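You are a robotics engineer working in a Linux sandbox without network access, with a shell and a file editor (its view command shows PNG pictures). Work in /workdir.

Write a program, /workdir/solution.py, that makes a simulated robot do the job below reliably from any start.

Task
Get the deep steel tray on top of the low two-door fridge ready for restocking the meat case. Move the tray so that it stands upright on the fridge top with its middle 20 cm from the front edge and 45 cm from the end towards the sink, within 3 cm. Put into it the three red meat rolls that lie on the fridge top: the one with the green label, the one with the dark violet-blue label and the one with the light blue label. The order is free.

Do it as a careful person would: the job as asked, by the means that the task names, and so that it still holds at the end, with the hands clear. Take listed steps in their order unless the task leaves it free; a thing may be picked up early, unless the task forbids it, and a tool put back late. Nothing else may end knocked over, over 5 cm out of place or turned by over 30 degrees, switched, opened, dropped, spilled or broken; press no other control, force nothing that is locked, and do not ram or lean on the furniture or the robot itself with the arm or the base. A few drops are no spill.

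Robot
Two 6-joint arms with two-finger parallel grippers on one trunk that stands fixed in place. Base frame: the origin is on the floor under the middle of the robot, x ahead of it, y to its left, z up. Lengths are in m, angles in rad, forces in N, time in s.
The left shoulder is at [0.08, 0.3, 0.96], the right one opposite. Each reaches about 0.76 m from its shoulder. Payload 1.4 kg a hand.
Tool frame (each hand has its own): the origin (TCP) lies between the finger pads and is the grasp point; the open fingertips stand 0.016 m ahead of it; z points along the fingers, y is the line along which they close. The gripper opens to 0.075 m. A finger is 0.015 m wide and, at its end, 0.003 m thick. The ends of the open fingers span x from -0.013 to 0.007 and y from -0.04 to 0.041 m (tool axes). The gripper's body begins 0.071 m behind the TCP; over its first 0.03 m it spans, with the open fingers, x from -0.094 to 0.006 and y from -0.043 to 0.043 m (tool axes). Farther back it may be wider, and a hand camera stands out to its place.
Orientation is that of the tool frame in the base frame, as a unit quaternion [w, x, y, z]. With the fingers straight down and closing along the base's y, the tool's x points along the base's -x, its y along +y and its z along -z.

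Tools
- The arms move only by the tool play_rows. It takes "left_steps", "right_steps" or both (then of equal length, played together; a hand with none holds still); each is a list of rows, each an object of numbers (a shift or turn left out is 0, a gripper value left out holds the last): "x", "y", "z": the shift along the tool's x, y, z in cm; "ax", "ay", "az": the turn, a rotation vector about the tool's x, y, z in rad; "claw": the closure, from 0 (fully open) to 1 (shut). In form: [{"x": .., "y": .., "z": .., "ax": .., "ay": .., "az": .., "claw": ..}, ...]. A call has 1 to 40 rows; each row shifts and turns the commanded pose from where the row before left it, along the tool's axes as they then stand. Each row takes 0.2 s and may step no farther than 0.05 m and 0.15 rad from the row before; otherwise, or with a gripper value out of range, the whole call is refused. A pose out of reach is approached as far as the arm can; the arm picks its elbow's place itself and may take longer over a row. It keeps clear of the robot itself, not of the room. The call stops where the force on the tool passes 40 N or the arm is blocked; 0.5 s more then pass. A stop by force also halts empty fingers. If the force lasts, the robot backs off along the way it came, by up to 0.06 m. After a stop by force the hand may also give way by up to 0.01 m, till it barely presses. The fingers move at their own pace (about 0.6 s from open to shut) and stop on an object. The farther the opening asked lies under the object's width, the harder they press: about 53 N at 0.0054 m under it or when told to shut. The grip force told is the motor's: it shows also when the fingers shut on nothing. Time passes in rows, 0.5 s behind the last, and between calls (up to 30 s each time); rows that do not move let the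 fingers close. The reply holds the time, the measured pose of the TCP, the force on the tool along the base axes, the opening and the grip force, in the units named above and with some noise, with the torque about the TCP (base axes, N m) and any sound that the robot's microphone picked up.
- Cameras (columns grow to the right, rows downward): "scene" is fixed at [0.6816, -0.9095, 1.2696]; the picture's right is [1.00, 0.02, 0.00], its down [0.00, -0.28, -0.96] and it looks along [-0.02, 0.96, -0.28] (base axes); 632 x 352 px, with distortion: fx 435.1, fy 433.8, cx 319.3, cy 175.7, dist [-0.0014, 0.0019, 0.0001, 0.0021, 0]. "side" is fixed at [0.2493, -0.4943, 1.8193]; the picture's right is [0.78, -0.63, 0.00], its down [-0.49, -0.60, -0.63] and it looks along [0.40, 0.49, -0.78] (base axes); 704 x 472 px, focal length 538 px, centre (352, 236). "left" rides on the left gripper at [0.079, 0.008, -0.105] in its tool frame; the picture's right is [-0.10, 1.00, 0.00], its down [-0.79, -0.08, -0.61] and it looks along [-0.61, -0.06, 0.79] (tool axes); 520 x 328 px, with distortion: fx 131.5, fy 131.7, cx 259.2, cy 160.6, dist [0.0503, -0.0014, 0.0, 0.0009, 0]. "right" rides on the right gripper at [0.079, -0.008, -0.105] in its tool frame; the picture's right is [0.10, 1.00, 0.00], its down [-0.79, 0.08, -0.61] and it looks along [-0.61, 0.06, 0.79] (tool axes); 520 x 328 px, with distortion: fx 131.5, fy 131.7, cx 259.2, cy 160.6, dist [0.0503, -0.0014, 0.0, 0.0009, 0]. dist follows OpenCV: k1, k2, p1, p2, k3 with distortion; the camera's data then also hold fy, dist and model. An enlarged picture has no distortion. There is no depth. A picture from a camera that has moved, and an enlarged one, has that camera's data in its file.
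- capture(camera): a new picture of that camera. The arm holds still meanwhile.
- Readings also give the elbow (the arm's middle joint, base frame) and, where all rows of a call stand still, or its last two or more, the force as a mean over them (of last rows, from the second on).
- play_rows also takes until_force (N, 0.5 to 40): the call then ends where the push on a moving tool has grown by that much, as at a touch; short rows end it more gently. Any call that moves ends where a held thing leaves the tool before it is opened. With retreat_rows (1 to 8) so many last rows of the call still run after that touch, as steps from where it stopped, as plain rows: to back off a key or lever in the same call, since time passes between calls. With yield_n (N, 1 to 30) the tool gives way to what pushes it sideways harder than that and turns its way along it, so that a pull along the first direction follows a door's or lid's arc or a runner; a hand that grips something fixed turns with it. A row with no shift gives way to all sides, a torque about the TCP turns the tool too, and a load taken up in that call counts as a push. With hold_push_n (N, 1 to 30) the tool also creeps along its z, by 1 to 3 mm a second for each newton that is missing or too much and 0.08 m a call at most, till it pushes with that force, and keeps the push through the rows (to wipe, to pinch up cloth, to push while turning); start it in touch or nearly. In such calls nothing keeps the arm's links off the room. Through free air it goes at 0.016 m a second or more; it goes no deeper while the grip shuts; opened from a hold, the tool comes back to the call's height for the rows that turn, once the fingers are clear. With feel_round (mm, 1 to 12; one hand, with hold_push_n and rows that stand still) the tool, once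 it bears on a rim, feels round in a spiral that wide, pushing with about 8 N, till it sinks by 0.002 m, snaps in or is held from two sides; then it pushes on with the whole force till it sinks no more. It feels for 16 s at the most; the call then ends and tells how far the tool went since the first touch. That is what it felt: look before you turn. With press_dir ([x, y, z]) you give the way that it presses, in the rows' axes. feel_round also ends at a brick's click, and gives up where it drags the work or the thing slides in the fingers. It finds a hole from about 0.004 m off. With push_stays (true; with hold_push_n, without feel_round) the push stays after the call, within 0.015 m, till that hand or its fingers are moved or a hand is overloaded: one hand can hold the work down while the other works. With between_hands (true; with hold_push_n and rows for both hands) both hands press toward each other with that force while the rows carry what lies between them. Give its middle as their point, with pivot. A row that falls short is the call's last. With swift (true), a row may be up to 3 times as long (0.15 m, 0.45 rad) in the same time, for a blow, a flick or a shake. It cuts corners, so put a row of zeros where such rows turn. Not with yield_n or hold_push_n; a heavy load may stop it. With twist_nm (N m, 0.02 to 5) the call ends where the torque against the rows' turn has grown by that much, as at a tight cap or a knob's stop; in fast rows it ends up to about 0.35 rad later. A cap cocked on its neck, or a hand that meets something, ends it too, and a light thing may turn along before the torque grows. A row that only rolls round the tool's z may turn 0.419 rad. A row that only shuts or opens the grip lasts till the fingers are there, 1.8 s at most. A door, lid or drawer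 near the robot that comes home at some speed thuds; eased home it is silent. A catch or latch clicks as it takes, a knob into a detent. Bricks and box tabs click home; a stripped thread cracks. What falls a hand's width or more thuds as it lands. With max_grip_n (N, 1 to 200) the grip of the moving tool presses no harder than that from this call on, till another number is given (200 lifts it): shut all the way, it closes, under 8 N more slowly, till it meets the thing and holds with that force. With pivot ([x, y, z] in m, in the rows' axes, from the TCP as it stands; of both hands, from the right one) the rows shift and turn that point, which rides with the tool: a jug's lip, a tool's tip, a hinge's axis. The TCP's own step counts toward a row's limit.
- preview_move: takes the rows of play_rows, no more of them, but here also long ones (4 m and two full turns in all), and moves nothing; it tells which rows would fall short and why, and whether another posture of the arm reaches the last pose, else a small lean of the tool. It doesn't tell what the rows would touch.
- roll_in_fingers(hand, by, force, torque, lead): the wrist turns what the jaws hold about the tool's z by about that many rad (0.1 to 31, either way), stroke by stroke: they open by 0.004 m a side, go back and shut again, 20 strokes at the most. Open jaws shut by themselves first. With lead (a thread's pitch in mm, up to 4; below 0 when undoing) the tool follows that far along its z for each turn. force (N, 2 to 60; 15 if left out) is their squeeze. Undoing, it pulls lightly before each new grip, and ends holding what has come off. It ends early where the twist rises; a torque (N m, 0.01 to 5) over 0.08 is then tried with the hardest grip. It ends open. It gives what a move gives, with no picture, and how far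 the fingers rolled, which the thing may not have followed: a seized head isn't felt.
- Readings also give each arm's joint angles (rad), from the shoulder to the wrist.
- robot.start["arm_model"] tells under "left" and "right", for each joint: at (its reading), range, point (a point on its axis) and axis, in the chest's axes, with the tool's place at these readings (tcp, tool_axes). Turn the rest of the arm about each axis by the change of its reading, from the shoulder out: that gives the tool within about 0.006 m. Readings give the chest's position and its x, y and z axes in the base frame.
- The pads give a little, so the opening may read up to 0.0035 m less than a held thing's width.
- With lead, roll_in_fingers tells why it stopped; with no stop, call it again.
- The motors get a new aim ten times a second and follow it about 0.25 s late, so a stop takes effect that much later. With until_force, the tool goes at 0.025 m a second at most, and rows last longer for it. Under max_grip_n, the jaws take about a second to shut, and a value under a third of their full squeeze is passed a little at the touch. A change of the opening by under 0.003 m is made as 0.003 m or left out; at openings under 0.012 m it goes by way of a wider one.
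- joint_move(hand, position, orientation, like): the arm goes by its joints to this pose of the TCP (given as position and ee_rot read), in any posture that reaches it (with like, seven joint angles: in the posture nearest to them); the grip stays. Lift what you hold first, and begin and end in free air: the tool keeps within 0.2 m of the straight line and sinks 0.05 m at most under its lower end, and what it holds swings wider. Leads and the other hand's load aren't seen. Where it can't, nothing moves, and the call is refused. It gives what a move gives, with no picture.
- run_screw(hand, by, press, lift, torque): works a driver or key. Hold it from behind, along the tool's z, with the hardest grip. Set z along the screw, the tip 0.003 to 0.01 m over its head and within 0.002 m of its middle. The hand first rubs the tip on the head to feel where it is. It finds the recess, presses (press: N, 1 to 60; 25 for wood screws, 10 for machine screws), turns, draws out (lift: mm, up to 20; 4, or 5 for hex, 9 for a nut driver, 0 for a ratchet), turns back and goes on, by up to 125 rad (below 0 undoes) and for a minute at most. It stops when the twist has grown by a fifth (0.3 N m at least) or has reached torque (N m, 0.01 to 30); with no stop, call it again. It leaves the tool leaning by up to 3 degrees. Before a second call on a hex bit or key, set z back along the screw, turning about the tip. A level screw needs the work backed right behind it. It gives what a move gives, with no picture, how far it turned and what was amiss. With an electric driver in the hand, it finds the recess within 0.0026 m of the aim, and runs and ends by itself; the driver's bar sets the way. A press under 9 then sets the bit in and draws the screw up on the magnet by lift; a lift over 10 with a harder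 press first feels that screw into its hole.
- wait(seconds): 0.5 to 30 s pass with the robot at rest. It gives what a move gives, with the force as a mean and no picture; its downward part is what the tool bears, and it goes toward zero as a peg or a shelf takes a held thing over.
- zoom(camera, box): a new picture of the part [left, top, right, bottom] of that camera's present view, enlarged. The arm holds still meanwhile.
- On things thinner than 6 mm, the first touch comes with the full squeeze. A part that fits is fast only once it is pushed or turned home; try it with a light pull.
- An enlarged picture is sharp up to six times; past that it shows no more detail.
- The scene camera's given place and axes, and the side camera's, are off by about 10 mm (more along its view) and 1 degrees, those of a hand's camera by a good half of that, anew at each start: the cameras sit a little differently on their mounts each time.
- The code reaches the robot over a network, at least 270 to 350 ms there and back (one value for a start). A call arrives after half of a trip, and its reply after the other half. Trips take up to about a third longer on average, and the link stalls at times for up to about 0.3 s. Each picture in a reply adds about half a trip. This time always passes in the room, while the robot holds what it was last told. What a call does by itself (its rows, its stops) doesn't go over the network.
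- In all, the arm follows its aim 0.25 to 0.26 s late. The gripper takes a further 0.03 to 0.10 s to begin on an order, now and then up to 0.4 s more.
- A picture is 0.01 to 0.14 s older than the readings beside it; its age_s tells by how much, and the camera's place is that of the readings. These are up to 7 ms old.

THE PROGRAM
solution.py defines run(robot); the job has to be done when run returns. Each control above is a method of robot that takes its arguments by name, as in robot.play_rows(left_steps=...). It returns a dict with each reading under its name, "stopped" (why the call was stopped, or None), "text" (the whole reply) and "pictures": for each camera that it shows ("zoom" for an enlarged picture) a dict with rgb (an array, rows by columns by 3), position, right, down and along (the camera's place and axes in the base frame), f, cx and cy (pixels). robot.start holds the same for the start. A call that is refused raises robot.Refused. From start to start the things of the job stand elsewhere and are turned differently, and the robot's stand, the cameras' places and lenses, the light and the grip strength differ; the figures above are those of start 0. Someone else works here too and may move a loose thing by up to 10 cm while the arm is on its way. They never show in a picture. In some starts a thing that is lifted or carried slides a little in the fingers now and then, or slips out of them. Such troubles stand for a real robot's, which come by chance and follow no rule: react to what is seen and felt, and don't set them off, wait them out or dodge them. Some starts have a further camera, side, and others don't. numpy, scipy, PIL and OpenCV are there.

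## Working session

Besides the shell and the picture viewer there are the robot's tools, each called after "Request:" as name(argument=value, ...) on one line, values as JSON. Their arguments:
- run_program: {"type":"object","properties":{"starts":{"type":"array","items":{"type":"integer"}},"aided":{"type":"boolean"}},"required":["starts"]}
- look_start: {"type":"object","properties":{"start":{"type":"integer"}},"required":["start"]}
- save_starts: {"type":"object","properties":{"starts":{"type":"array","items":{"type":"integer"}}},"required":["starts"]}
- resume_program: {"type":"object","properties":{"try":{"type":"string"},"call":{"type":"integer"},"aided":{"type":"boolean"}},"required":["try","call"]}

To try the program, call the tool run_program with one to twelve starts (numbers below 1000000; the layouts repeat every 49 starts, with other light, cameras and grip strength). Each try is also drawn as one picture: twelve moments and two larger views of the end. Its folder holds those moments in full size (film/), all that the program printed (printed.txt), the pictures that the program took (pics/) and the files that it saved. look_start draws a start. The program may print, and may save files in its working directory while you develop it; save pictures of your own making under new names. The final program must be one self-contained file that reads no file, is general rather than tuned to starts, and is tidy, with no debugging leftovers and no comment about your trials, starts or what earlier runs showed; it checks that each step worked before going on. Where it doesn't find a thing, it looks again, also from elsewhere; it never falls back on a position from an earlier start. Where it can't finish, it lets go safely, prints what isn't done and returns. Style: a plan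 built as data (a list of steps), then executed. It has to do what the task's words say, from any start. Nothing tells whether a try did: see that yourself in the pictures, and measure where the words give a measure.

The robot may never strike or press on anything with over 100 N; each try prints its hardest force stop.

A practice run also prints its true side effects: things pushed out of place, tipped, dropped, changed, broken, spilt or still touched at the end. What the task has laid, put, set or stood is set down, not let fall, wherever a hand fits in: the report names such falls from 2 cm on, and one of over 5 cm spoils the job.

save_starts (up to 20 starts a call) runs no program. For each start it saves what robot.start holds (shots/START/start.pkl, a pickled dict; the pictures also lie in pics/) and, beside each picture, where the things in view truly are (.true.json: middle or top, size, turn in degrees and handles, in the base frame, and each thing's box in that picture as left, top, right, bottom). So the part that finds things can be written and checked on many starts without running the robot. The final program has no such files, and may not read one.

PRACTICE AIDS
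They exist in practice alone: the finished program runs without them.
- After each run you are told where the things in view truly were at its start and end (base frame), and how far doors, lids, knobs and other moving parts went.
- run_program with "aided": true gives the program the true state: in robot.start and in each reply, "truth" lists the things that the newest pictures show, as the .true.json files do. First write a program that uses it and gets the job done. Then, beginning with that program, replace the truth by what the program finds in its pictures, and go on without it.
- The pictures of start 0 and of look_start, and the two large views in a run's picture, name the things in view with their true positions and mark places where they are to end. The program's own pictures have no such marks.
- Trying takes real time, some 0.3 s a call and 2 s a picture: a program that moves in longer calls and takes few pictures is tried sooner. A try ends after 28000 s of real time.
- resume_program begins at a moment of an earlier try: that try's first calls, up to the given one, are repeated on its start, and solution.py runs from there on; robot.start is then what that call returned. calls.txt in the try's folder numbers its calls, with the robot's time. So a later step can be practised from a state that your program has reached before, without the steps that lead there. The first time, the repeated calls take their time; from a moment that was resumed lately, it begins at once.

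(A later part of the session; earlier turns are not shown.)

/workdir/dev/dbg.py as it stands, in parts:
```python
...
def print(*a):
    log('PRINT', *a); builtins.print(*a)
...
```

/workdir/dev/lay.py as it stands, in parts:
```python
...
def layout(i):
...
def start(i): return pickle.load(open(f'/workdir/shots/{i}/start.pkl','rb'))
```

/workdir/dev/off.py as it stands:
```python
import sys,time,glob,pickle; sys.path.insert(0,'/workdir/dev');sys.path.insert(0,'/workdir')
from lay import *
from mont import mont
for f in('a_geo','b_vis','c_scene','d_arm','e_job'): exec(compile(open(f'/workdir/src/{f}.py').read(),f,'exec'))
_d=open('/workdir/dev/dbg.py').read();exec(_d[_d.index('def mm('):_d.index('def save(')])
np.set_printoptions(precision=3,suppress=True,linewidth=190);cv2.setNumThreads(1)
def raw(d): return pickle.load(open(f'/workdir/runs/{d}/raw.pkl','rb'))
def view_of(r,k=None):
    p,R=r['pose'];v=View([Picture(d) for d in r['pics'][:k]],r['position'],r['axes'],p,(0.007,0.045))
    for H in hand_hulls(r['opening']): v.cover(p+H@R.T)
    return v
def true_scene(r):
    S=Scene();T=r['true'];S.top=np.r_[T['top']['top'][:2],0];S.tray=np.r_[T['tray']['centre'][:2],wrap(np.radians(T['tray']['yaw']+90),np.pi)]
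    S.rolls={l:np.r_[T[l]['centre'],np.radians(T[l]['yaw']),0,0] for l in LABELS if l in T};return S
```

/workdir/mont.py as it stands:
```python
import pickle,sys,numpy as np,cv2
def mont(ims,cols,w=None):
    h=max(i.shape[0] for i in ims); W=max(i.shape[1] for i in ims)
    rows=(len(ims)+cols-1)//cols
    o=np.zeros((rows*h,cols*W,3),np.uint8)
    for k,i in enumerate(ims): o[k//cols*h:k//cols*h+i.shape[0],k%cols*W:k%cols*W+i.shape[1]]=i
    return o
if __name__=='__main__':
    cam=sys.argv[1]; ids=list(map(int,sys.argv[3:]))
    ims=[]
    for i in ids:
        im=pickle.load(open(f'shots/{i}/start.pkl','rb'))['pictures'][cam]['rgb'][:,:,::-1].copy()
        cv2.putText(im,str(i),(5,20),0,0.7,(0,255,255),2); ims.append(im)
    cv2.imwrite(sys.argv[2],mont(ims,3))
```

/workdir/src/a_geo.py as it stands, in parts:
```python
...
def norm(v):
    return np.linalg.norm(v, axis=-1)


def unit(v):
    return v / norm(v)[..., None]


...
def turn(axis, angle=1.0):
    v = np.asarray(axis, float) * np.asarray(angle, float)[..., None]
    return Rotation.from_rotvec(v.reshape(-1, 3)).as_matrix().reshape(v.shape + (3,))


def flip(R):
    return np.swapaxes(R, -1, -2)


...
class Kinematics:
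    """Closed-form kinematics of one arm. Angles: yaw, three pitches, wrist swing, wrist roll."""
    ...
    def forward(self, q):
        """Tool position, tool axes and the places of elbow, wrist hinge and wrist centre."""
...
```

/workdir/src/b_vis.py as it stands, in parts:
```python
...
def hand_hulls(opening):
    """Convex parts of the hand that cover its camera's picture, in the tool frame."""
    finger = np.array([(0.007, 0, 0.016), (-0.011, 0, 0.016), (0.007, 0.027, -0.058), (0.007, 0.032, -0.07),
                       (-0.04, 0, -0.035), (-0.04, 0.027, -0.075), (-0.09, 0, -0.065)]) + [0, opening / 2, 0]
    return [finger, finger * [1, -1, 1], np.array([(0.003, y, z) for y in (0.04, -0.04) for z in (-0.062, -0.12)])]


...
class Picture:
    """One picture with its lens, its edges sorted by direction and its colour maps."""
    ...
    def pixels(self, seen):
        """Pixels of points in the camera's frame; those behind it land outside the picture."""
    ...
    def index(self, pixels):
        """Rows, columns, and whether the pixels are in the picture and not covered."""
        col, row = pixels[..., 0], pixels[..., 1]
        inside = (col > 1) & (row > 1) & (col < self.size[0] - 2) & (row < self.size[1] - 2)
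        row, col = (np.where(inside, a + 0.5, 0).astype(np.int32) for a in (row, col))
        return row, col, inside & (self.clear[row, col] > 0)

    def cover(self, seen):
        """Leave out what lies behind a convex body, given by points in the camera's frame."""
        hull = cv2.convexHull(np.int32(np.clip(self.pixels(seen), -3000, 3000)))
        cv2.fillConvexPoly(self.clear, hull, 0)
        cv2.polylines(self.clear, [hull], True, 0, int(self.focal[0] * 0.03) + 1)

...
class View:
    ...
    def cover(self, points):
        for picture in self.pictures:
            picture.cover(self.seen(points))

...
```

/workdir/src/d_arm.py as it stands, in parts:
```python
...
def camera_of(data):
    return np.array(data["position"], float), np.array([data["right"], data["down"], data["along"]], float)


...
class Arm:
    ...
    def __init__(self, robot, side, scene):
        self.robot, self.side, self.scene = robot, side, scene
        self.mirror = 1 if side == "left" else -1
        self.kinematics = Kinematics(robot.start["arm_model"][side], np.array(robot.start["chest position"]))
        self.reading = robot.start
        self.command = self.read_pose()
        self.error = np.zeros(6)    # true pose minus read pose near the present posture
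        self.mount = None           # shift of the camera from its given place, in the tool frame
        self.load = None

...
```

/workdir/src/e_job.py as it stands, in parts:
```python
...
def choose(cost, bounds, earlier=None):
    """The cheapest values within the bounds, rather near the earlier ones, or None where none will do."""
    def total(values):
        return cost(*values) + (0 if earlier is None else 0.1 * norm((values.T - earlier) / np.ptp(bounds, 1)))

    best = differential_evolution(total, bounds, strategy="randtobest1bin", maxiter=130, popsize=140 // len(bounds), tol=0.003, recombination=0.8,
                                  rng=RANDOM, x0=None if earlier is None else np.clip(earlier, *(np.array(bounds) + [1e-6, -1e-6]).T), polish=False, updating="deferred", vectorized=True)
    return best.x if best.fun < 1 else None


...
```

```bash
cd /workdir && cat dev/lay.py dev/m.py dev/t2.py; ls runs | tail -12; ls shots | tr '\n' ' '; cat runs/013_start0/log.txt; cat runs/013_start24/log.txt | head -60
```

```text
import pickle,json,glob,numpy as np
def layout(i):
    T={}
    for f in glob.glob(f'/workdir/shots/{i}/pics/*.true.json'):
        for t in json.load(open(f))['things']:
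            n=t['name']
            k='tray' if 'pan' in n else 'green' if 'lean' in n else 'violet' if 'sirloin' in n else 'blue' if 'round' in n else 'top' if 'top' in n else 'ldoor' if 'left b' in n else 'rdoor' if 'right b' in n else None
            if k: T[k]=t
    if 'top' not in T:
        d=T.get('ldoor'); 
        if d: c=[d['pivot'][0]+0.35,d['pivot'][1]-0.447,0.87]
        else: d=T['rdoor']; c=[d['pivot'][0]+0.35,d['pivot'][1]+0.447,0.87]
        T['top']=dict(top=c)
    return T
def start(i): return pickle.load(open(f'/workdir/shots/{i}/start.pkl','rb'))
import sys,cv2,numpy as np
sys.path.insert(0,'/workdir')
from mont import mont
cols=int(sys.argv[2]); sc=float(sys.argv[3])
ims=[cv2.imread(f) for f in sys.argv[4:]]
ims=[cv2.resize(i,None,fx=sc,fy=sc,interpolation=cv2.INTER_AREA if sc<1 else cv2.INTER_CUBIC) if sc!=1 else i for i in ims]
cv2.imwrite(sys.argv[1],mont(ims,cols))
import sys,time; sys.path.insert(0,'/workdir/dev')
from lay import *
for f in('a_geo','b_vis','c_scene','d_arm','e_job'): exec(compile(open(f'/workdir/src/{f}.py').read(),f,'exec'))
np.set_printoptions(precision=3,suppress=True,linewidth=170)
NAME={'green':'green','violet-blue':'violet','light blue':'blue'}
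class Rb: start=start(0)
def one(i):
    T=layout(i);J=Job(Rb);S=J.scene;t=time.time()
    S.top=np.r_[T['top']['top'][:2],0];S.tray=np.r_[T['tray']['centre'][:2],0]
    S.rolls={l:np.r_[T[n]['centre'],np.radians(T[n]['yaw']),0,0] for l,n in NAME.items()}
    out=f'{i:2d} '
    def slide(goal):
        w=plan_slide(J.left,goal);S.shift_tray((goal-S.tray)[:2])
        return 'NOSLIDE ' if w is None else f'T(w{np.degrees(snap(w.values[0],0,np.pi/2))%360:.0f} p{w.values[3]*57:.0f} b{w.values[4]*57:.0f} f{w.values[5]:.1f}) '
    out+=''.join('BLOCK ' for l,r in S.rolls.items() if S.sweep_gap(roll_core(r[:3],r[3]),S.loading_spot())<.008)
    out+=slide(S.loading_spot())
    for st in make_plan(J)[1:4]:
        l=st.act.args[0];out+=l[0]+':'
        for k in range(7):
            if S.in_tray(l): break
            into,beside=IntoTray(S),BesideTray(S);r=S.rolls[l]
            for arm,target in[(J.left,into),(J.right,beside),(J.left,beside),(J.right,None)]:
                w=plan_pick(arm,l,target)
                if w is None: continue
                v=w.values
                if target:
                    c=target.way(v[:3],*v[5:])[2];S.rolls[l]=np.r_[c[1],bearing(c[2]-c[0]),0,0]
                    out+=f"{'I' if target is into else 'B'+arm.side[0]}(p{v[0]*57:.0f} a{v[1]*1e3:.0f} b{v[4]*57:.0f}>{v[5]*100:.0f},{v[6]*100:.0f} b{v[-1]*57:.0f}{' RISE' if target is into and v[7]>.005 else ''}) "
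                else: out+=f'D(p{v[0]*57:.0f} a{v[1]*1e3:.0f} b{v[4]*57:.0f}) ';r[:3]-=.09*arm.outward(r[:3])
                break
            else:
                w=plan_stroke(J.right,l);out+=f'S{norm(r[:2]-J.right.kinematics.base[:2]):.2f}({w.values[1]*57:.0f},p{w.values[3]*57:.0f},b{w.values[4]*57:.0f}) ' if w else 'NOSTROKE ';r[:3]-=.025*J.right.outward(r[:3])
    out+=slide(S.spot(GOAL))
    print(out,f'{time.time()-t:.0f}s',flush=True)
if __name__=='__main__':
    from multiprocessing import Pool
    Pool(2).map(one,[int(a) for a in sys.argv[1:]] or range(49),1)
011_start44
011_start46
011_start48
011_start8
012_start0
012_start33
013_start0
013_start24
013_start26
013_start33
013_start37
013_start5
0 1 10 11 12 13 14 15 16 17 18 19 2 20 21 22 23 24 25 26 27 28 29 3 30 31 32 33 34 35 36 37 38 39 4 40 41 42 43 44 45 46 47 48 49 5 50 51 52 53 54 55 56 57 58 59 6 7 8 9    12   grip left 0.0 29.7
   25   grip right 0.0 28.5
   25 SURVEY d01 #1   tray[629 282]0e[ 2 -2]0 g[ 564 -252]-56,s17e[4 1 1]-1 v[ 406 -130]99,s16e[ 2 -4  2]0 l[ 756 -153]-13,s13e[ 3 -1 -1]0 top e[2 0]0.0
   25 MOVE TRAY [490 300]
   40   tray d02 #2  tray[631 284]0e[4 0]0 0.65
   45   down left [-3.162, -0.111, -1.62, 0.008, 0.228, 1.0] miss [1 0 3] 0 cmd [ 0  1 -7]
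   48   grip left 0.0154 53.0
   48   tray d03 #3  tray[632 281]-1e[ 5 -3]-1 0.60
   55   slide [-142   19    0] [-143   19   -1] [-1 -3 -1]
   58   open left [364 317 962] [ 1 -1 -1] 0.0751
   66 SURVEY d04 #5   tray[489 300]0e[ 4 -2]0 g[ 565 -252]-54,s7e[ 5  1 -2]1 v[ 408 -129]98,s14e[ 4 -3  0]-1 l[ 756 -153]-14,s12e[ 3 -1 -1]-1 
   66 TAKE left violet-blue IntoTray
   79   roll d05 #6  v[ 407 -133]102,s-19e[ 3 -7  0]3 arm [  6   2 -14] [4 2 2]
   88   down left [0.29, -0.0, 0.004, -1.259, 0.453, 0.0, 0.098, 0.0, -0.013, 0.223] miss [-1  1 -5] 1 cmd [ 1  1 -3]
   91   grip left 0.0632 31.5
  101   load #7 e[0 2 6] 1 foot [-38  38] 0.0632
  101   tray d06 #8  tray[489 298]-1e[ 4 -4]-1 0.64
  110   down left [0.0, 0.098, 0.0, -0.014, 0.224] miss [-1 -1 10] 2 cmd [6 5 9]
  114   open left [490 395 914] [ 1 -1 -3] 0.0751
  123 SURVEY d07 #10   tray[489 300]0e[ 4 -2]0 g[ 565 -252]-54,s8e[ 5  1 -1]1 v[497 385]-180,s9e[ 6 -1  0]1 l[ 756 -152]-12,s12e[ 3  0 -1]1 
  123 TAKE right green BesideTray
  136   roll d08 #11  g[ 559 -256]-56,s11e[-1 -3  0]-1 arm [-2  1  3] [ 2 -4 -1]
  145   down right [0.525, 0.0, -0.0, -1.454, 0.08, 0.0, -0.0, 0.749, -0.0] miss [ 0 -2 -3] 0 cmd [ 0 -1 -4]
  148   grip right 0.0626 26.9
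  157   load #12 e[ 5 -5 -7] 0 foot [-37  37] 0.0626
  162   down right [-0.0, -0.0, 0.749, 0.0] miss [-2 -1  6] 1 cmd [12 12 17]
  167   open right [450   1 894] [-3 -4 -3] 0.0745
  177 SURVEY d09 #14   tray[489 300]0e[ 4 -2]0 g[446   1]43,s17e[ 3  0 -1]0 v[497 386]-179,s7e[6 0 1]2 l[ 758 -152]-14,s11e[ 5  0 -2]-1 
  177 TAKE left green IntoTray
  190   roll d10 #15  g[447  -2]41,s11e[ 4 -3  0]-2 arm [ 5  6 -5] [2 3 2]
  199   down left [0.236, -0.0, 0.0, 1.143, -0.16, -0.0, -0.094, 0.0, 0.033, -0.23] miss [ 0  0 -2] 0 cmd [-1  1 -6]
  202   grip left 0.0624 25.8
  209   load #16 e[-1 -1  1] -3 foot [-39  40] 0.0624
  209   tray d11 #17  tray[488 299]0e[ 3 -3]0 0.57
  218   down left [-0.0, -0.094, 0.0, 0.06, -0.233] miss [-2  0  9] 1 cmd [ 4 -4  8]
  222   open left [487 205 906] [ 1  1 -2] 0.0751
  232 SURVEY d12 #19   tray[489 300]0e[ 4 -2]0 g[492 217]7,s-23e[ 6 -4 -2]1 v[497 385]-179,s9e[ 6 -1  0]2 l[ 756 -153]-13,s12e[ 3 -1 -1]0 
  232 TAKE right light blue BesideTray
  243   roll d13 #20  l[ 747 -152]-11,s-17e[-6  0  0]2 arm [-8 -4 10] [ 2 -3  1]
  250   down right [0.972, 0.005, 0.002, -1.578, 0.526, 0.0, -0.0, 0.758, 0.015] miss [0 0 3] 0 cmd [ -2   3 -13]
  253   grip right 0.0621 25.9
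  263   load #21 e[  9  -2 -15] 0 foot [-51  51] 0.0621
  268   down right [0.0, -0.0, 0.758, 0.015] miss [-4 -4 -8] 1 cmd [19 18 38]
  273    ! right hand out of reach, approached as far as the arm can: row 1 (row 1: the arm can't take that pose from this posture; short by 0.0 m and 0.052 rad)
  273 PRINT While putting the roll with the light blue label into the tray: the right arm was stopped: out of reach
  278   load #22 e[-18 -19  61] 0 foot [-42  41] 0.0751
  284   down right [0.0, 0.0, 0.758, 0.004] miss [-3 -6 -5] 1 cmd [ -3   0 -17]
  287   open right [450  -4 893] [9 6 0] 0.0748
  292   open right [440 -16 961] [ 5  4 10] 0.0751
  300 SURVEY d14 #24   tray[489 300]0e[ 4 -2]0 g[493 216]7,s-27e[ 7 -5 -4]1 v[498 386]-179,s11e[7 0 0]2 l[456   2]43,s-13e[ 4 -2  0]-1 
  300 TAKE left light blue IntoTray
  314   roll d15 #25  l[456 -13]44,s-20e[  4 -17   0]0 arm [ 5 -7 -4] [1 3 2]
  323   down left [0.256, 0.002, 0.001, 1.484, -0.164, -0.0, 0.005, 0.0, -0.004, 0.082] miss [-2  0  2] 0 cmd [-1  0 -5]
  326   grip left 0.0621 26.7
  332    ! left hand out of reach, approached as far as the arm can: row 14 (row 14: joint 4 at its end (1 is at the shoulder); short by 0.017 m and 0.052 rad)
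  332 PRINT While putting the roll with the light blue label into the tray: the left arm was stopped: out of reach
  338   load #26 e[-1 -9  7] -2 foot [-42  43] 0.0621
  342   down left [-0.0, 0.0, 0.714, -0.167] miss [1 1 7] 1 cmd [21 -6 -1]
  347   open left [449   0 908] [-4  1  1] 0.0748
  352   open left [418   2 999] [-15   3  -4] 0.0748
  360 SURVEY d16 #28   tray[489 300]0e[ 4 -2]0 g[492 217]7,s-20e[ 6 -4 -2]1 v[497 385]180,s7e[ 6 -1  0]1 l[453   8]42,s-17e[ 4 -3  0]0 
  360 TAKE left light blue IntoTray
  375   roll d17 #29  l[451  11]43,s-20e[2 0 0]1 arm [ 1  7 -5] [1 2 2]
  383   down left [0.275, -0.0, 0.0, 0.595, -0.159, -0.0, 0.007, 0.0, -0.013, 0.04] miss [ 0  1 -2] 0 cmd [ 14  -1 -22]
  386   grip left 0.0621 27.0
  393    ! left hand out of reach, approached as far as the arm can: row 14 (row 14: joint 4 at its end (1 is at the shoulder); short by 0.009 m and 0.017 rad)
  393 PRINT While putting the roll with the light blue label into the tray: the left arm was stopped: out of reach
  402   load #30 e[  2 -10   6] -1 foot [-36  35] 0.0621
  406   down left [0.0, -0.0, -2.285, 0.209] miss [2 2 6] 1 cmd [14 -5  3]
  410   open left [451   2 905] [-6  2 -2] 0.0748
  415   open left [436  18 988] [-8  1 -2] 0.0748
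  422 SURVEY d18 #32   tray[489 300]0e[ 4 -2]0 g[492 218]7,s-22e[ 6 -3 -2]1 v[498 385]-180,s10e[ 7 -1 -2]1 l[454  17]-128,s8e[5 0 0]1 
  422 TAKE left light blue IntoTray
  437   roll d19 #33  l[451   6]-129,s-5e[  2 -11   0]0 arm [ 2 -6 -7] [2 3 2]
  446   down left [0.273, 0.0, 0.0, -0.539, -0.177, -0.001, 0.007, 0.0, -0.005, 0.055] miss [ 0  1 -4] 1 cmd [  9   1 -19]
  449   grip left 0.0618 27.1
  458   load #34 e[5 1 2] -2 foot [-44  45] 0.0618
  458   tray d20 #35  tray[489 300]0e[ 4 -2]0 0.59
  466   down left [-0.001, 0.007, 0.0, -0.005, 0.055] miss [ 0 -1 12] 1 cmd [ 10   4 -10]
  471   open left [489 306 907] [ 0 -2  0] 0.0748
  480 SURVEY d21 #37   tray[489 300]0e[ 4 -2]0 g[492 217]7,s-22e[ 6 -4 -2]1 v[497 386]-179,s5e[6 0 0]2 l[492 292]180,s2e[ 8 -5 -2]-1 
  480 MOVE TRAY [550 130]
  491   tray d22 #38  tray[489 300]0e[ 4 -2]0 0.66
  499   down left [1.975, 0.649, -1.138, 0.259, 0.039, 1.0] miss [1 0 1] 1 cmd [  4   0 -20]
  502   grip left 0.0178 53.1
  502   tray d23 #39  tray[489 300]0e[ 4 -1]0 0.64
  508   slide [  61 -170    0] [  58 -168   -1] [-2  1  2]
  510   open left [492 290 962] [-5 -2 -4] 0.0748
  518 SURVEY d24 #41   tray[551 139]2e[ 4 -1]0 g[556  56]7,s-21e[ 5 -4  0]-1 v[557 223]-177,s13e[ 7 -1  0]2 l[552 134]-173,s-18e[ 6 -1  0]4 
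  518 PRINT The tray is at its place with the three rolls in it.
  518 cpu 100
   11   grip left 0.0 28.1
   23   grip right 0.0 10.2
   23 SURVEY d01 #1   tray[531 277]0e[4 7]0 g[ 628 -206]-96,s13e[29 18  7]5 v[431 -93]138,s15e[ 6 20  5]3 l[ 884 -213]112,s18e[65 15  0]-2 top e[ 2 10]0.1
   23 MOVE TRAY [489 300]
   39   tray d02 #2  tray[534 331]0e[ 7 61]0 0.62
   42   tray d03 #3  tray[534 325]0e[ 7 55]0 0.63
   50   down left [3.726, 0.607, -2.62, 0.008, 0.151, 1.0] miss [ 0  0 -2] 0 cmd [ 0  1 -2]
   52   grip left 0.0158 51.2
   52   tray d04 #4  tray[443 329]0e[-87  58]1 0.47
   57   slide [ 46 -29   0] [ 47 -29   0] [0 0 1]
   60   open left [452 227 960] [0 1 0] 0.075
   67 SURVEY d05 #6   tray[583 250]0e[6 5]0 g[ 622 -207]-96,s18e[23 17  9]5 v[429 -97]137,s15e[ 4 16  8]2 l[ 874 -214]112,s19e[55 14  2]-2 
   67 MOVE TRAY [489 300]
   80   tray d06 #7  tray[442 113]0e[-135 -132]0 0.40
   85   tray d07 #8  tray[442 113]0e[-135 -132]0 0.37
   91   down left [2.354, -0.453, 1.06, 0.406, -0.067, 1.0] miss [ 0 -1 -1] 0 cmd [-1  0 -4]
   94   grip left 0.0 38.1
   94 PRINT While bringing the tray within easy reach: the left hand didn't get the tray's rim
  100 SURVEY d08 #10   tray[582 251]0e[5 6]0 g[ 617 -210]-97,s14e[18 14 12]4 v[430 -96]137,s14e[ 5 17  6]2 l[ 880 -210]115,s10e[61 18  2]1 
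  100 MOVE TRAY [489 300]
  114   tray d09 #11  tray[442 109]0e[-135 -136]0 0.38
  119   tray d10 #12  tray[443 109]0e[-134 -136]0 0.36
  125   down left [2.352, -0.434, 1.539, 0.404, -0.055, 1.0] miss [ 0 -1  0] 0 cmd [ 0  0 -4]
  128   grip left 0.0 37.3
  128 PRINT While bringing the tray within easy reach: the left hand didn't get the tray's rim
  134 SURVEY d11 #14   tray[580 252]0e[3 7]0 g[ 616 -210]-97,s14e[17 14 10]4 v[430 -98]137,s14e[ 5 15  5]2 l[ 875 -212]117,s10e[56 16  2]3 
  134 MOVE TRAY [489 300]
  144   tray d12 #15  tray[443 283]0e[-134   38]0 0.51
  149   tray d13 #16  tray[442 285]0e[-135   40]0 0.46
  156   down left [3.148, 0.321, -1.641, -0.004, 0.144, 1.0] miss [ 0  1 -1] 0 cmd [-1  2 -1]
  159   grip left 0.0 36.2
  159 PRINT While bringing the tray within easy reach: the left hand didn't get the tray's rim
  166 SURVEY d14 #18   tray[582 250]0e[5 5]0 g[ 618 -210]-98,s16e[19 14 10]3 v[430 -98]136,s13e[ 5 15  8]1 l[ 859 -216]114,s26e[40 12  3]0 
  166 MOVE TRAY [489 300]
  179   tray d15 #19  tray[575 285]-1e[-2 40]-1 0.58
  186   down left [-3.296, -0.17, 2.394, 0.017, -0.174, 1.0] miss [ 0 -1  2] 1 cmd [-1  1 -2]
  188   grip left 0.0162 51.0
  188   tray d16 #20  tray[579 285]2e[ 3 40]3 0.55
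  195   slide [-89  15   0] [-92  15  -1] [ 0 -2  0]
  198   open left [365 321 965] [2 0 0] 0.0745
  208 SURVEY d17 #22   tray[489 266]-1e[4 7]0 g[ 621 -210]-98,s16e[22 14 13]3 v[431 -93]136,s16e[ 6 20  7]1 l[ 879 -213]115,s12e[60 15  2]1 
  208 TAKE left violet-blue IntoTray
  220   roll d18 #23  v[ 420 -108]132,s15e[-5  5  0]-3 arm [  4   4 -11] [ 3  0 -1]
  225   roll d19 #24  v[ 420 -108]134,s8e[-5  5  0]-1 arm [  3   6 -14] [ 3  0 -1]
  234   down left [0.407, 0.02, 0.003, -1.991, -0.149, -0.007, 0.089, 0.0, -0.015, 0.136] miss [ 0  0 -1] 0 cmd [-2  0 -4]
  236   grip left 0.0622 26.5
  246   load #25 e[-2  0 20] 0 foot [-71  71] 0.0615
  246   tray d20 #26  tray[403 149]0e[ -82 -112]1 0.33
  252   load #27 e[-3 -5 18] -1 foot [-72  71] 0.0615
  252   tray d21 #28  tray[403 149]0e[ -82 -112]1 0.27
  252 PRINT While putting the roll with the violet-blue label into the tray: the tray isn't where it was
  261   load #29 e[-6 -3 24] 9 foot [-60  60] 0.0615
  266   down left [0.007, -0.098, 0.487, -0.314] miss [ 1 -4 33] 4 cmd [ 9 -2  2]
  272   open left [ 456 -125  916] [ 5 -7 -8] 0.075
  281 SURVEY d22 #31   tray[489 269]-1e[4 8]0 g[ 621 -209]-98,s14e[22 15 12]3 v[ 499 -109]-155,s16e[ 7 15 10]1 l[ 887 -210]112,s5e[68 18  1]-2 
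  281 TAKE left violet-blue IntoTray
  293   roll d23 #32  v[ 494 -128]-154,s15e[ 2 -4  0]2 arm [ 2  3 -8] [4 0 0]
  297   roll d24 #33  v[ 489 -130]-149,s10e[-3 -6  0]7 arm [-3 -5 -8] [6 1 4]
  305   down left [0.253, -0.0, 0.003, -0.188, -0.457, 0.0, -0.095, 0.0, 0.056, -0.267] miss [ 2 -1  1] 1 cmd [ 0  1 -4]
  308   grip left 0.0628 29.7
```

View /workdir/start0/pics/000_side.png

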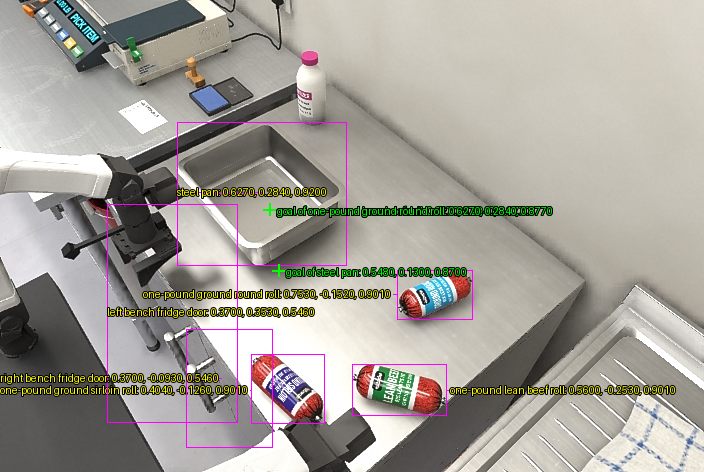

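```bash
cd /workdir && cat > /tmp/a.py <<'E'
exec(open('/workdir/dev/off.py').read())
ims=[]
for d in ['013_start0','013_start24','013_start26','013_start5']:
    R=raw(d)
    for r in R[:2]:
        ims.append(r['pics'][0]['rgb'][:,:,::-1].copy())
        print(d,r['side'],r['position'],r['axes'][2],r['pose'][0])
cv2.imwrite('/tmp/m.png',mont(ims,2))
E
python3 /tmp/a.py; cat > /tmp/b.py <<'E'
exec(open('/workdir/dev/off.py').read())
for i in range(0,49,4):
    T=layout(i);s=start(i)
    print(i,np.round(T['top']['top'],3),np.round(T['tray']['centre'][:2],3),T['tray']['yaw'],[ (np.round(T[k]['centre'][:2],2).tolist(),round(T[k]['yaw'])) for k in('green','violet','blue')], list(s['pictures']), np.round(s['pictures']['scene']['position'],2))
E
python3 /tmp/b.py
```

```text
013_start0 left [0.202 0.403 1.338] [ 0.921 -0.253 -0.297] [0.32  0.37  1.298]
013_start0 right [ 0.2   -0.405  1.338] [ 0.923  0.251 -0.293] [ 0.319 -0.369  1.299]
013_start24 left [0.205 0.4   1.341] [ 0.92  -0.257 -0.297] [0.321 0.368 1.298]
013_start24 right [ 0.197 -0.392  1.339] [ 0.92   0.251 -0.3  ] [ 0.319 -0.368  1.297]
013_start26 left [0.21  0.396 1.336] [ 0.92  -0.256 -0.296] [0.322 0.369 1.298]
013_start26 right [ 0.193 -0.399  1.336] [ 0.92   0.258 -0.296] [ 0.32  -0.369  1.296]
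013_start5 left [0.193 0.402 1.339] [ 0.922 -0.253 -0.292] [0.319 0.368 1.299]
013_start5 right [ 0.201 -0.395  1.33 ] [ 0.922  0.25  -0.295] [ 0.32  -0.37   1.298]
0 [0.698 0.13  0.87 ] [0.627 0.284] -90.0 [([0.56, -0.25], -55), ([0.4, -0.13], 99), ([0.75, -0.15], -13)] ['scene', 'right', 'left', 'side'] [ 0.68 -0.91  1.27]
4 [0.698 0.08  0.87 ] [0.733 0.095] -90.0 [([0.61, -0.26], 108), ([0.47, -0.08], -157), ([0.8, -0.18], -6)] ['scene', 'right', 'left', 'side'] [ 0.59 -0.9   1.47]
8 [0.648 0.08  0.87 ] [0.662 0.256] -90.0 [([0.53, -0.3], -129), ([0.45, -0.1], 72), ([0.82, -0.22], -118)] ['scene', 'right', 'left', 'side'] [0.47 1.41 1.35]
12 [0.648 0.13  0.87 ] [0.664 0.235] -90.0 [([0.54, -0.24], 82), ([0.39, -0.23], 168), ([0.78, -0.22], 16)] ['scene', 'right', 'left', 'side'] [ 0.72 -0.89  1.38]
16 [0.648 0.13  0.87 ] [0.658 0.23 ] -90.0 [([0.6, -0.21], 97), ([0.4, -0.09], -121), ([0.76, -0.06], -70)] ['scene', 'right', 'left', 'side'] [ 0.7  -0.89  1.4 ]
20 [0.648 0.08  0.87 ] [0.61  0.181] -90.0 [([0.57, -0.33], -1), ([0.38, -0.09], -25), ([0.72, -0.14], 93)] ['scene', 'right', 'left', 'side'] [0.61 1.07 1.31]
24 [0.698 0.13  0.87 ] [0.527 0.27 ] -90.0 [([0.6, -0.22], -101), ([0.42, -0.11], 135), ([0.82, -0.23], 114)] ['scene', 'right', 'left', 'side'] [0.64 1.12 1.46]
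28 [0.748 0.08  0.87 ] [0.738 0.271] -90.0 [([0.51, -0.21], 40), ([0.52, -0.03], -5), ([0.81, -0.17], -151)] ['scene', 'right', 'left', 'side'] [0.64 1.14 1.28]
32 [0.698 0.13  0.87 ] [0.71  0.271] -90.0 [([0.58, -0.11], 20), ([0.41, -0.16], 102), ([0.8, -0.19], -155)] ['scene', 'right', 'left', 'side'] [ 0.68 -0.85  1.47]
36 [0.698 0.13  0.87 ] [0.743 0.266] -90.0 [([0.52, -0.19], -10), ([0.42, -0.04], 70), ([0.75, -0.23], 117)] ['scene', 'right', 'left', 'side'] [ 0.77 -1.24  1.42]
40 [0.698 0.08  0.87 ] [0.696 0.149] -90.0 [([0.52, -0.27], 88), ([0.48, -0.05], 108), ([0.79, -0.27], -142)] ['scene', 'right', 'left', 'side'] [0.37 1.03 1.46]
44 [0.748 0.18  0.87 ] [0.719 0.214] -90.0 [([0.6, -0.2], -169), ([0.46, 0.04], -4), ([0.81, -0.13], 15)] ['scene', 'right', 'left', 'side'] [ 0.65 -0.87  1.38]
48 [0.648 0.13  0.87 ] [0.58  0.162] -90.0 [([0.55, -0.19], -70), ([0.36, -0.19], 38), ([0.76, -0.16], -126)] ['scene', 'right', 'left', 'side'] [0.64 1.12 1.28]
```

View /tmp/m.png

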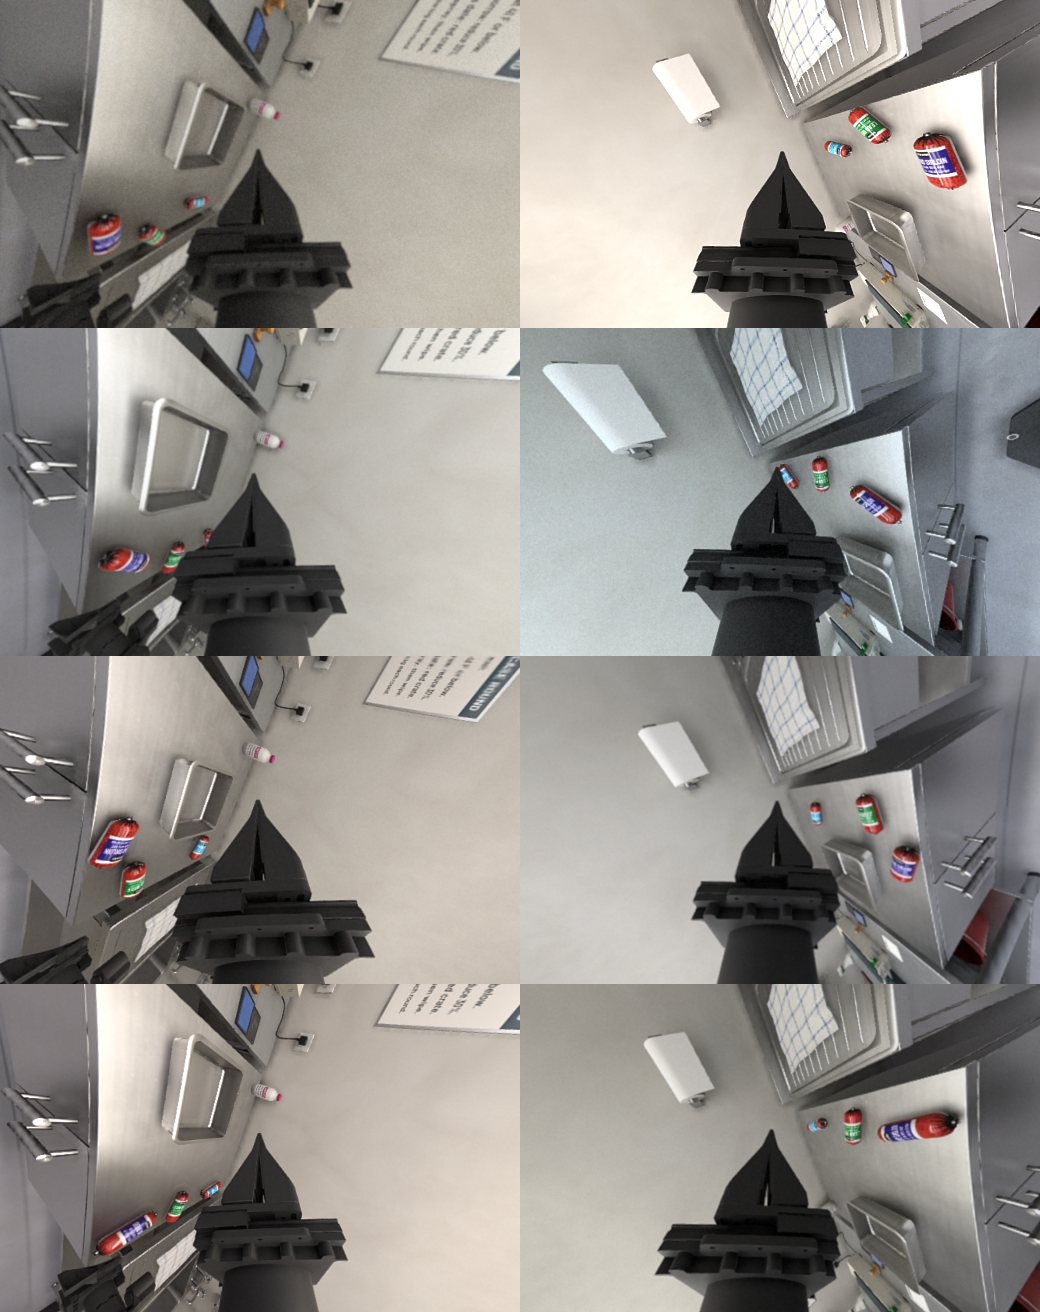

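```bash
cd /workdir && cat > /tmp/a.py <<'E'
exec(open('/workdir/dev/off.py').read())
for side in('left','right'):
    out=[]
    for i in range(60):
        s=start(i);d=s['pictures'][side];p=np.array(s[side+'_position']);R=Rotation.from_quat(np.roll(s[side+'_ee_rot'],-1)).as_matrix()
        pos,ax=camera_of(d);a=ax@R
        out.append(np.r_[1000*R.T@(pos-p),np.degrees(np.arctan2(-a[2,0],a[2,2])),np.degrees(np.arcsin(a[2,1])),np.degrees(np.arcsin(a[0,0])),d['f'],d['cx'],d['cy'],d['rgb'].shape[1],d['rgb'].shape[0],d['dist'][0]*100])
    out=np.array(out);print(side);print(out.min(0));print(out.mean(0));print(out.max(0))
out=[]
for i in range(60):
    s=start(i);d=s['pictures']['scene'];out.append([*d['position'],*d['along'],d['f'],*d['rgb'].shape[:2],'side' in s['pictures']])
out=np.array(out);print(out[:60:3]);print(out[:,-1].mean())
E
python3 /tmp/a.py
```

```text
left
[  78.347    6.915 -105.568   37.447   -3.614   -5.736  131.5    259.2    160.6    520.     328.       5.03 ]
[  79.297    7.816 -105.182   37.605   -3.408   -5.582  131.5    259.2    160.6    520.     328.       5.03 ]
[  83.342    8.558 -102.719   37.763   -3.161   -5.428  131.5    259.2    160.6    520.     328.       5.03 ]
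right
[  77.463   -8.627 -105.701   37.415    3.283    5.498  131.5    259.2    160.6    520.     328.       5.03 ]
[  79.146   -7.796 -105.241   37.59     3.435    5.624  131.5    259.2    160.6    520.     328.       5.03 ]
[  81.284   -7.008 -103.623   37.716    3.616    5.773  131.5    259.2    160.6    520.     328.       5.03 ]
[[  0.682  -0.909   1.27   -0.016   0.96   -0.281 435.1   352.    632.      1.   ]
 [  0.527   1.139   1.349   0.047  -0.927  -0.373 411.5   352.    632.      1.   ]
 [  0.891   0.233   2.124  -0.279  -0.266  -0.923 473.8   352.    632.      1.   ]
 [  0.71    1.002   1.494  -0.17   -0.847  -0.504 417.5   352.    632.      1.   ]
 [  0.725  -0.892   1.377  -0.109   0.911  -0.398 392.5   352.    632.      1.   ]
 [  0.557  -0.831   1.505   0.162   0.856  -0.491 403.9   352.    632.      1.   ]
 [  0.892  -0.936   1.26   -0.248   0.921  -0.301 394.4   352.    632.      1.   ]
 [  0.851  -0.834   1.468  -0.195   0.836  -0.512 355.1   352.    632.      1.   ]
 [  0.638   1.117   1.461  -0.068  -0.879  -0.471 424.    352.    632.      1.   ]
 [  0.462   1.104   1.318   0.059  -0.932  -0.359 390.2   352.    632.      1.   ]
 [  0.758  -0.931   1.25   -0.025   0.967  -0.255 451.4   352.    632.      1.   ]
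 [  0.667   1.152   1.417  -0.081  -0.904  -0.42  449.3   352.    632.      1.   ]
 [  0.769  -1.235   1.425  -0.094   0.945  -0.314 473.8   352.    632.      1.   ]
 [  0.845  -0.845   1.456  -0.224   0.851  -0.475 388.3   352.    632.      1.   ]
 [  0.814  -0.962   1.389  -0.288   0.862  -0.416 370.9   352.    632.      1.   ]
 [  0.579   1.403   1.327  -0.027  -0.969  -0.246 473.8   352.    632.      1.   ]
 [  0.636   1.122   1.284  -0.123  -0.948  -0.295 428.2   352.    632.      1.   ]
 [  0.766   1.328   1.652  -0.133  -0.875  -0.466 473.8   352.    632.      1.   ]
 [  0.727  -0.884   1.363  -0.039   0.925  -0.378 397.8   352.    632.      1.   ]
 [  0.706   1.067   1.276  -0.192  -0.942  -0.275 440.6   352.    632.      1.   ]]
1.0
```

View /workdir/runs/013_start24/d01_survey.jpg

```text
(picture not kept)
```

```bash
cd /workdir && export OMP_NUM_THREADS=1 OPENBLAS_NUM_THREADS=1 && cat > dev/look.py <<'E'
exec(open('/workdir/dev/off.py').read())
s0=start(0)
K={s:Kinematics(s0['arm_model'][s],np.array(s0['chest position'])) for s in('left','right')}
def mount(side):
    d=s0['pictures'][side];p=np.array(s0[side+'_position']);R=Rotation.from_quat(np.roll(s0[side+'_ee_rot'],-1)).as_matrix()
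    pos,ax=camera_of(d);m=1 if side=='left' else -1
    pic=Picture(d);pos=np.array([.079,.008*m,-.105]);ax=ax@R
    for sh in np.vstack([np.eye(3)*.005,-np.eye(3)*.005]):
        for H in hand_hulls(0): pic.cover((H-pos-sh)@ax.T)
    return pos,ax,pic
M={s:mount(s) for s in K}
rng=np.random.default_rng(1)
ERR=turn(unit(rng.normal(size=(12,3)))*np.radians(6))
def grid(xs,ys,z): return np.array([(x,y,z) for x in xs for y in ys])
ROLLS=grid(np.linspace(.33,.9,7),np.linspace(-.38,.05,6),.91)
TRAY=grid(np.linspace(.33,.9,7),np.linspace(-.05,.46,6),.97)
def edges(cx,cy):
    t=np.linspace(-1,1,9)
    return np.vstack([np.c_[cx+sx*.35+0*t,cy+.45*t,.87+0*t] for sx in(-1,1)]+[np.c_[cx+.35*t,cy+sy*.45+0*t,.87+0*t] for sy in(-1,1)])
E=np.vstack([edges(.648,.08),edges(.748,.18)])
PTS=np.vstack([ROLLS,TRAY,E])
def measure(side,q):
    p,R,j=K[side].forward(q);pos,ax,pic=M[side]
    Re=ERR[None]@R[:,None]
    c=p[:,None]+Re@pos;A=ax@flip(Re)
    seen=(PTS-c[:,:,None])@flip(A)
    vis=pic.index(pic.pixels(seen))[2]&(seen[...,2]>0)
    cam=p+R@pos
    d=PTS[None]-cam[:,None];steep=-d[...,2]/norm(d)
    n=len(ROLLS);m=n+len(TRAY)
    ev=vis[...,m:].reshape(len(q),12,2,4,9).mean(-1)
    return dict(roll=vis[...,:n].mean((1,2)),tray=vis[...,n:m].mean((1,2)),edges=ev.mean((1,2)),sr=steep[:,:n].mean(1),st=steep[:,n:m].mean(1),p=p,cam=cam,z=R[...,2],j=j)
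def cost(side,wr,wt,ws):
    m=1 if side=='left' else -1
    def f(q):
        q=q.T;r=measure(side,q)
        c=wr*(1-r['roll'])+wt*(1-r['tray'])+.5*((1-r['edges'])**2).sum(1)-ws*(r['st'] if side=='left' else (r['sr']+r['st'])/2)
        return c+10*np.maximum(.2-m*r['p'][:,1],0)+10*np.maximum(1.12-r['p'][:,2],0)
    return f
if __name__=='__main__':
  for side,w in(('left',(1,4,2)),('left',(1,4,4)),('right',(4,3,2)),('right',(4,3,4))):
    k=K[side];b=list(zip(k.low+.1,k.high-.1));b[0]=(-1.4,1.4);b[2]=(.25,2.6)
    for seed in range(4):
        r=differential_evolution(cost(side,*w),b,popsize=20,maxiter=90,vectorized=True,updating='deferred',polish=False,rng=seed,strategy='randtobest1bin')
        m=measure(side,r.x[None]);print(side,w,round(r.fun,2),r.x.round(2),{a:np.round(v[0],2).tolist() for a,v in m.items() if a!='j'},flush=True)
E
time python3 dev/look.py
```

```text
left (1, 4, 2) -1.09 [ 0.45 -0.27  0.52  1.66 -0.19  1.32] {'roll': 0.96, 'tray': 0.99, 'edges': [0.74, 0.99, 0.95, 0.73], 'sr': 0.52, 'st': 0.61, 'p': [0.27, 0.41, 1.37], 'cam': [0.15, 0.46, 1.39], 'z': [0.92, 0.23, -0.32]}
left (1, 4, 2) -1.08 [ 0.46 -0.33  0.51  1.67 -0.19  1.34] {'roll': 0.95, 'tray': 0.99, 'edges': [0.76, 0.99, 0.94, 0.75], 'sr': 0.52, 'st': 0.61, 'p': [0.25, 0.41, 1.38], 'cam': [0.13, 0.45, 1.39], 'z': [0.93, 0.25, -0.28]}
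left (1, 4, 2) -1.09 [ 0.52 -0.26  0.49  1.67 -0.25  1.34] {'roll': 0.96, 'tray': 0.99, 'edges': [0.74, 0.99, 0.96, 0.75], 'sr': 0.52, 'st': 0.61, 'p': [0.27, 0.42, 1.37], 'cam': [0.15, 0.47, 1.39], 'z': [0.92, 0.24, -0.32]}
left (1, 4, 2) -1.08 [ 0.58 -0.24  0.51  1.66 -0.31  1.33] {'roll': 0.98, 'tray': 0.99, 'edges': [0.72, 1.0, 0.99, 0.73], 'sr': 0.51, 'st': 0.6, 'p': [0.27, 0.43, 1.36], 'cam': [0.15, 0.48, 1.38], 'z': [0.91, 0.23, -0.33]}
left (1, 4, 4) -2.33 [ 0.24 -0.22  0.44  1.67 -0.01  1.33] {'roll': 0.9, 'tray': 0.99, 'edges': [0.75, 0.96, 0.84, 0.72], 'sr': 0.54, 'st': 0.64, 'p': [0.28, 0.4, 1.38], 'cam': [0.17, 0.45, 1.4], 'z': [0.92, 0.22, -0.31]}
left (1, 4, 4) -2.32 [ 0.26 -0.19  0.44  1.66 -0.01  1.33] {'roll': 0.9, 'tray': 0.99, 'edges': [0.73, 0.94, 0.8, 0.74], 'sr': 0.54, 'st': 0.64, 'p': [0.3, 0.4, 1.37], 'cam': [0.18, 0.46, 1.4], 'z': [0.92, 0.23, -0.33]}
left (1, 4, 4) -2.34 [ 0.47 -0.14  0.4   1.67 -0.23  1.37] {'roll': 0.93, 'tray': 0.99, 'edges': [0.73, 0.97, 0.89, 0.73], 'sr': 0.53, 'st': 0.63, 'p': [0.3, 0.43, 1.37], 'cam': [0.19, 0.48, 1.39], 'z': [0.92, 0.2, -0.34]}
left (1, 4, 4) -2.46 [-1.14 -0.52  1.47  1.67  0.9   1.95] {'roll': 0.98, 'tray': 0.95, 'edges': [0.75, 0.97, 1.0, 0.97], 'sr': 0.62, 'st': 0.67, 'p': [0.28, 0.2, 1.22], 'cam': [0.23, 0.21, 1.34], 'z': [0.84, 0.05, -0.53]}
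right (4, 3, 2) -1.02 [-0.32 -0.38  0.67  1.67  0.14 -1.13] {'roll': 0.99, 'tray': 1.0, 'edges': [0.92, 1.0, 0.94, 1.0], 'sr': 0.62, 'st': 0.43, 'p': [0.26, -0.38, 1.34], 'cam': [0.14, -0.44, 1.35], 'z': [0.91, -0.15, -0.37]}
right (4, 3, 2) -1.02 [-0.21 -0.4   0.67  1.67  0.03 -1.1 ] {'roll': 0.99, 'tray': 1.0, 'edges': [0.92, 1.0, 0.94, 1.0], 'sr': 0.62, 'st': 0.43, 'p': [0.25, -0.37, 1.34], 'cam': [0.13, -0.43, 1.35], 'z': [0.92, -0.16, -0.36]}
right (4, 3, 2) -1.01 [-0.22 -0.38  0.69  1.66  0.09 -1.1 ] {'roll': 0.99, 'tray': 1.0, 'edges': [0.92, 1.0, 0.94, 1.0], 'sr': 0.63, 'st': 0.43, 'p': [0.27, -0.37, 1.33], 'cam': [0.15, -0.43, 1.34], 'z': [0.91, -0.12, -0.39]}
right (4, 3, 2) -1.01 [-0.41 -0.35  0.68  1.66  0.25 -1.17] {'roll': 0.99, 'tray': 1.0, 'edges': [0.93, 1.0, 0.94, 1.0], 'sr': 0.62, 'st': 0.43, 'p': [0.27, -0.39, 1.33], 'cam': [0.15, -0.45, 1.34], 'z': [0.91, -0.13, -0.4]}
right (4, 3, 4) -2.07 [-0.38 -0.3   0.56  1.66  0.32 -1.26] {'roll': 0.97, 'tray': 1.0, 'edges': [0.9, 1.0, 0.91, 1.0], 'sr': 0.65, 'st': 0.46, 'p': [0.28, -0.37, 1.36], 'cam': [0.17, -0.44, 1.37], 'z': [0.95, -0.04, -0.32]}
right (4, 3, 4) -2.07 [-0.59 -0.27  0.53  1.67  0.47 -1.29] {'roll': 0.98, 'tray': 1.0, 'edges': [0.88, 1.0, 0.92, 1.0], 'sr': 0.64, 'st': 0.45, 'p': [0.28, -0.4, 1.36], 'cam': [0.16, -0.46, 1.37], 'z': [0.95, -0.09, -0.31]}
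right (4, 3, 4) -2.08 [-0.07 -0.31  0.56  1.68  0.01 -1.15] {'roll': 0.97, 'tray': 0.99, 'edges': [0.9, 1.0, 0.9, 1.0], 'sr': 0.66, 'st': 0.46, 'p': [0.28, -0.35, 1.35], 'cam': [0.17, -0.42, 1.37], 'z': [0.94, -0.05, -0.35]}
right (4, 3, 4) -2.09 [-0.11 -0.26  0.54  1.67  0.03 -1.14] {'roll': 0.97, 'tray': 1.0, 'edges': [0.89, 1.0, 0.9, 1.0], 'sr': 0.66, 'st': 0.46, 'p': [0.29, -0.36, 1.35], 'cam': [0.18, -0.43, 1.36], 'z': [0.93, -0.07, -0.37]}
real	0m19.959s
user	0m14.865s
sys	0m5.086s
```

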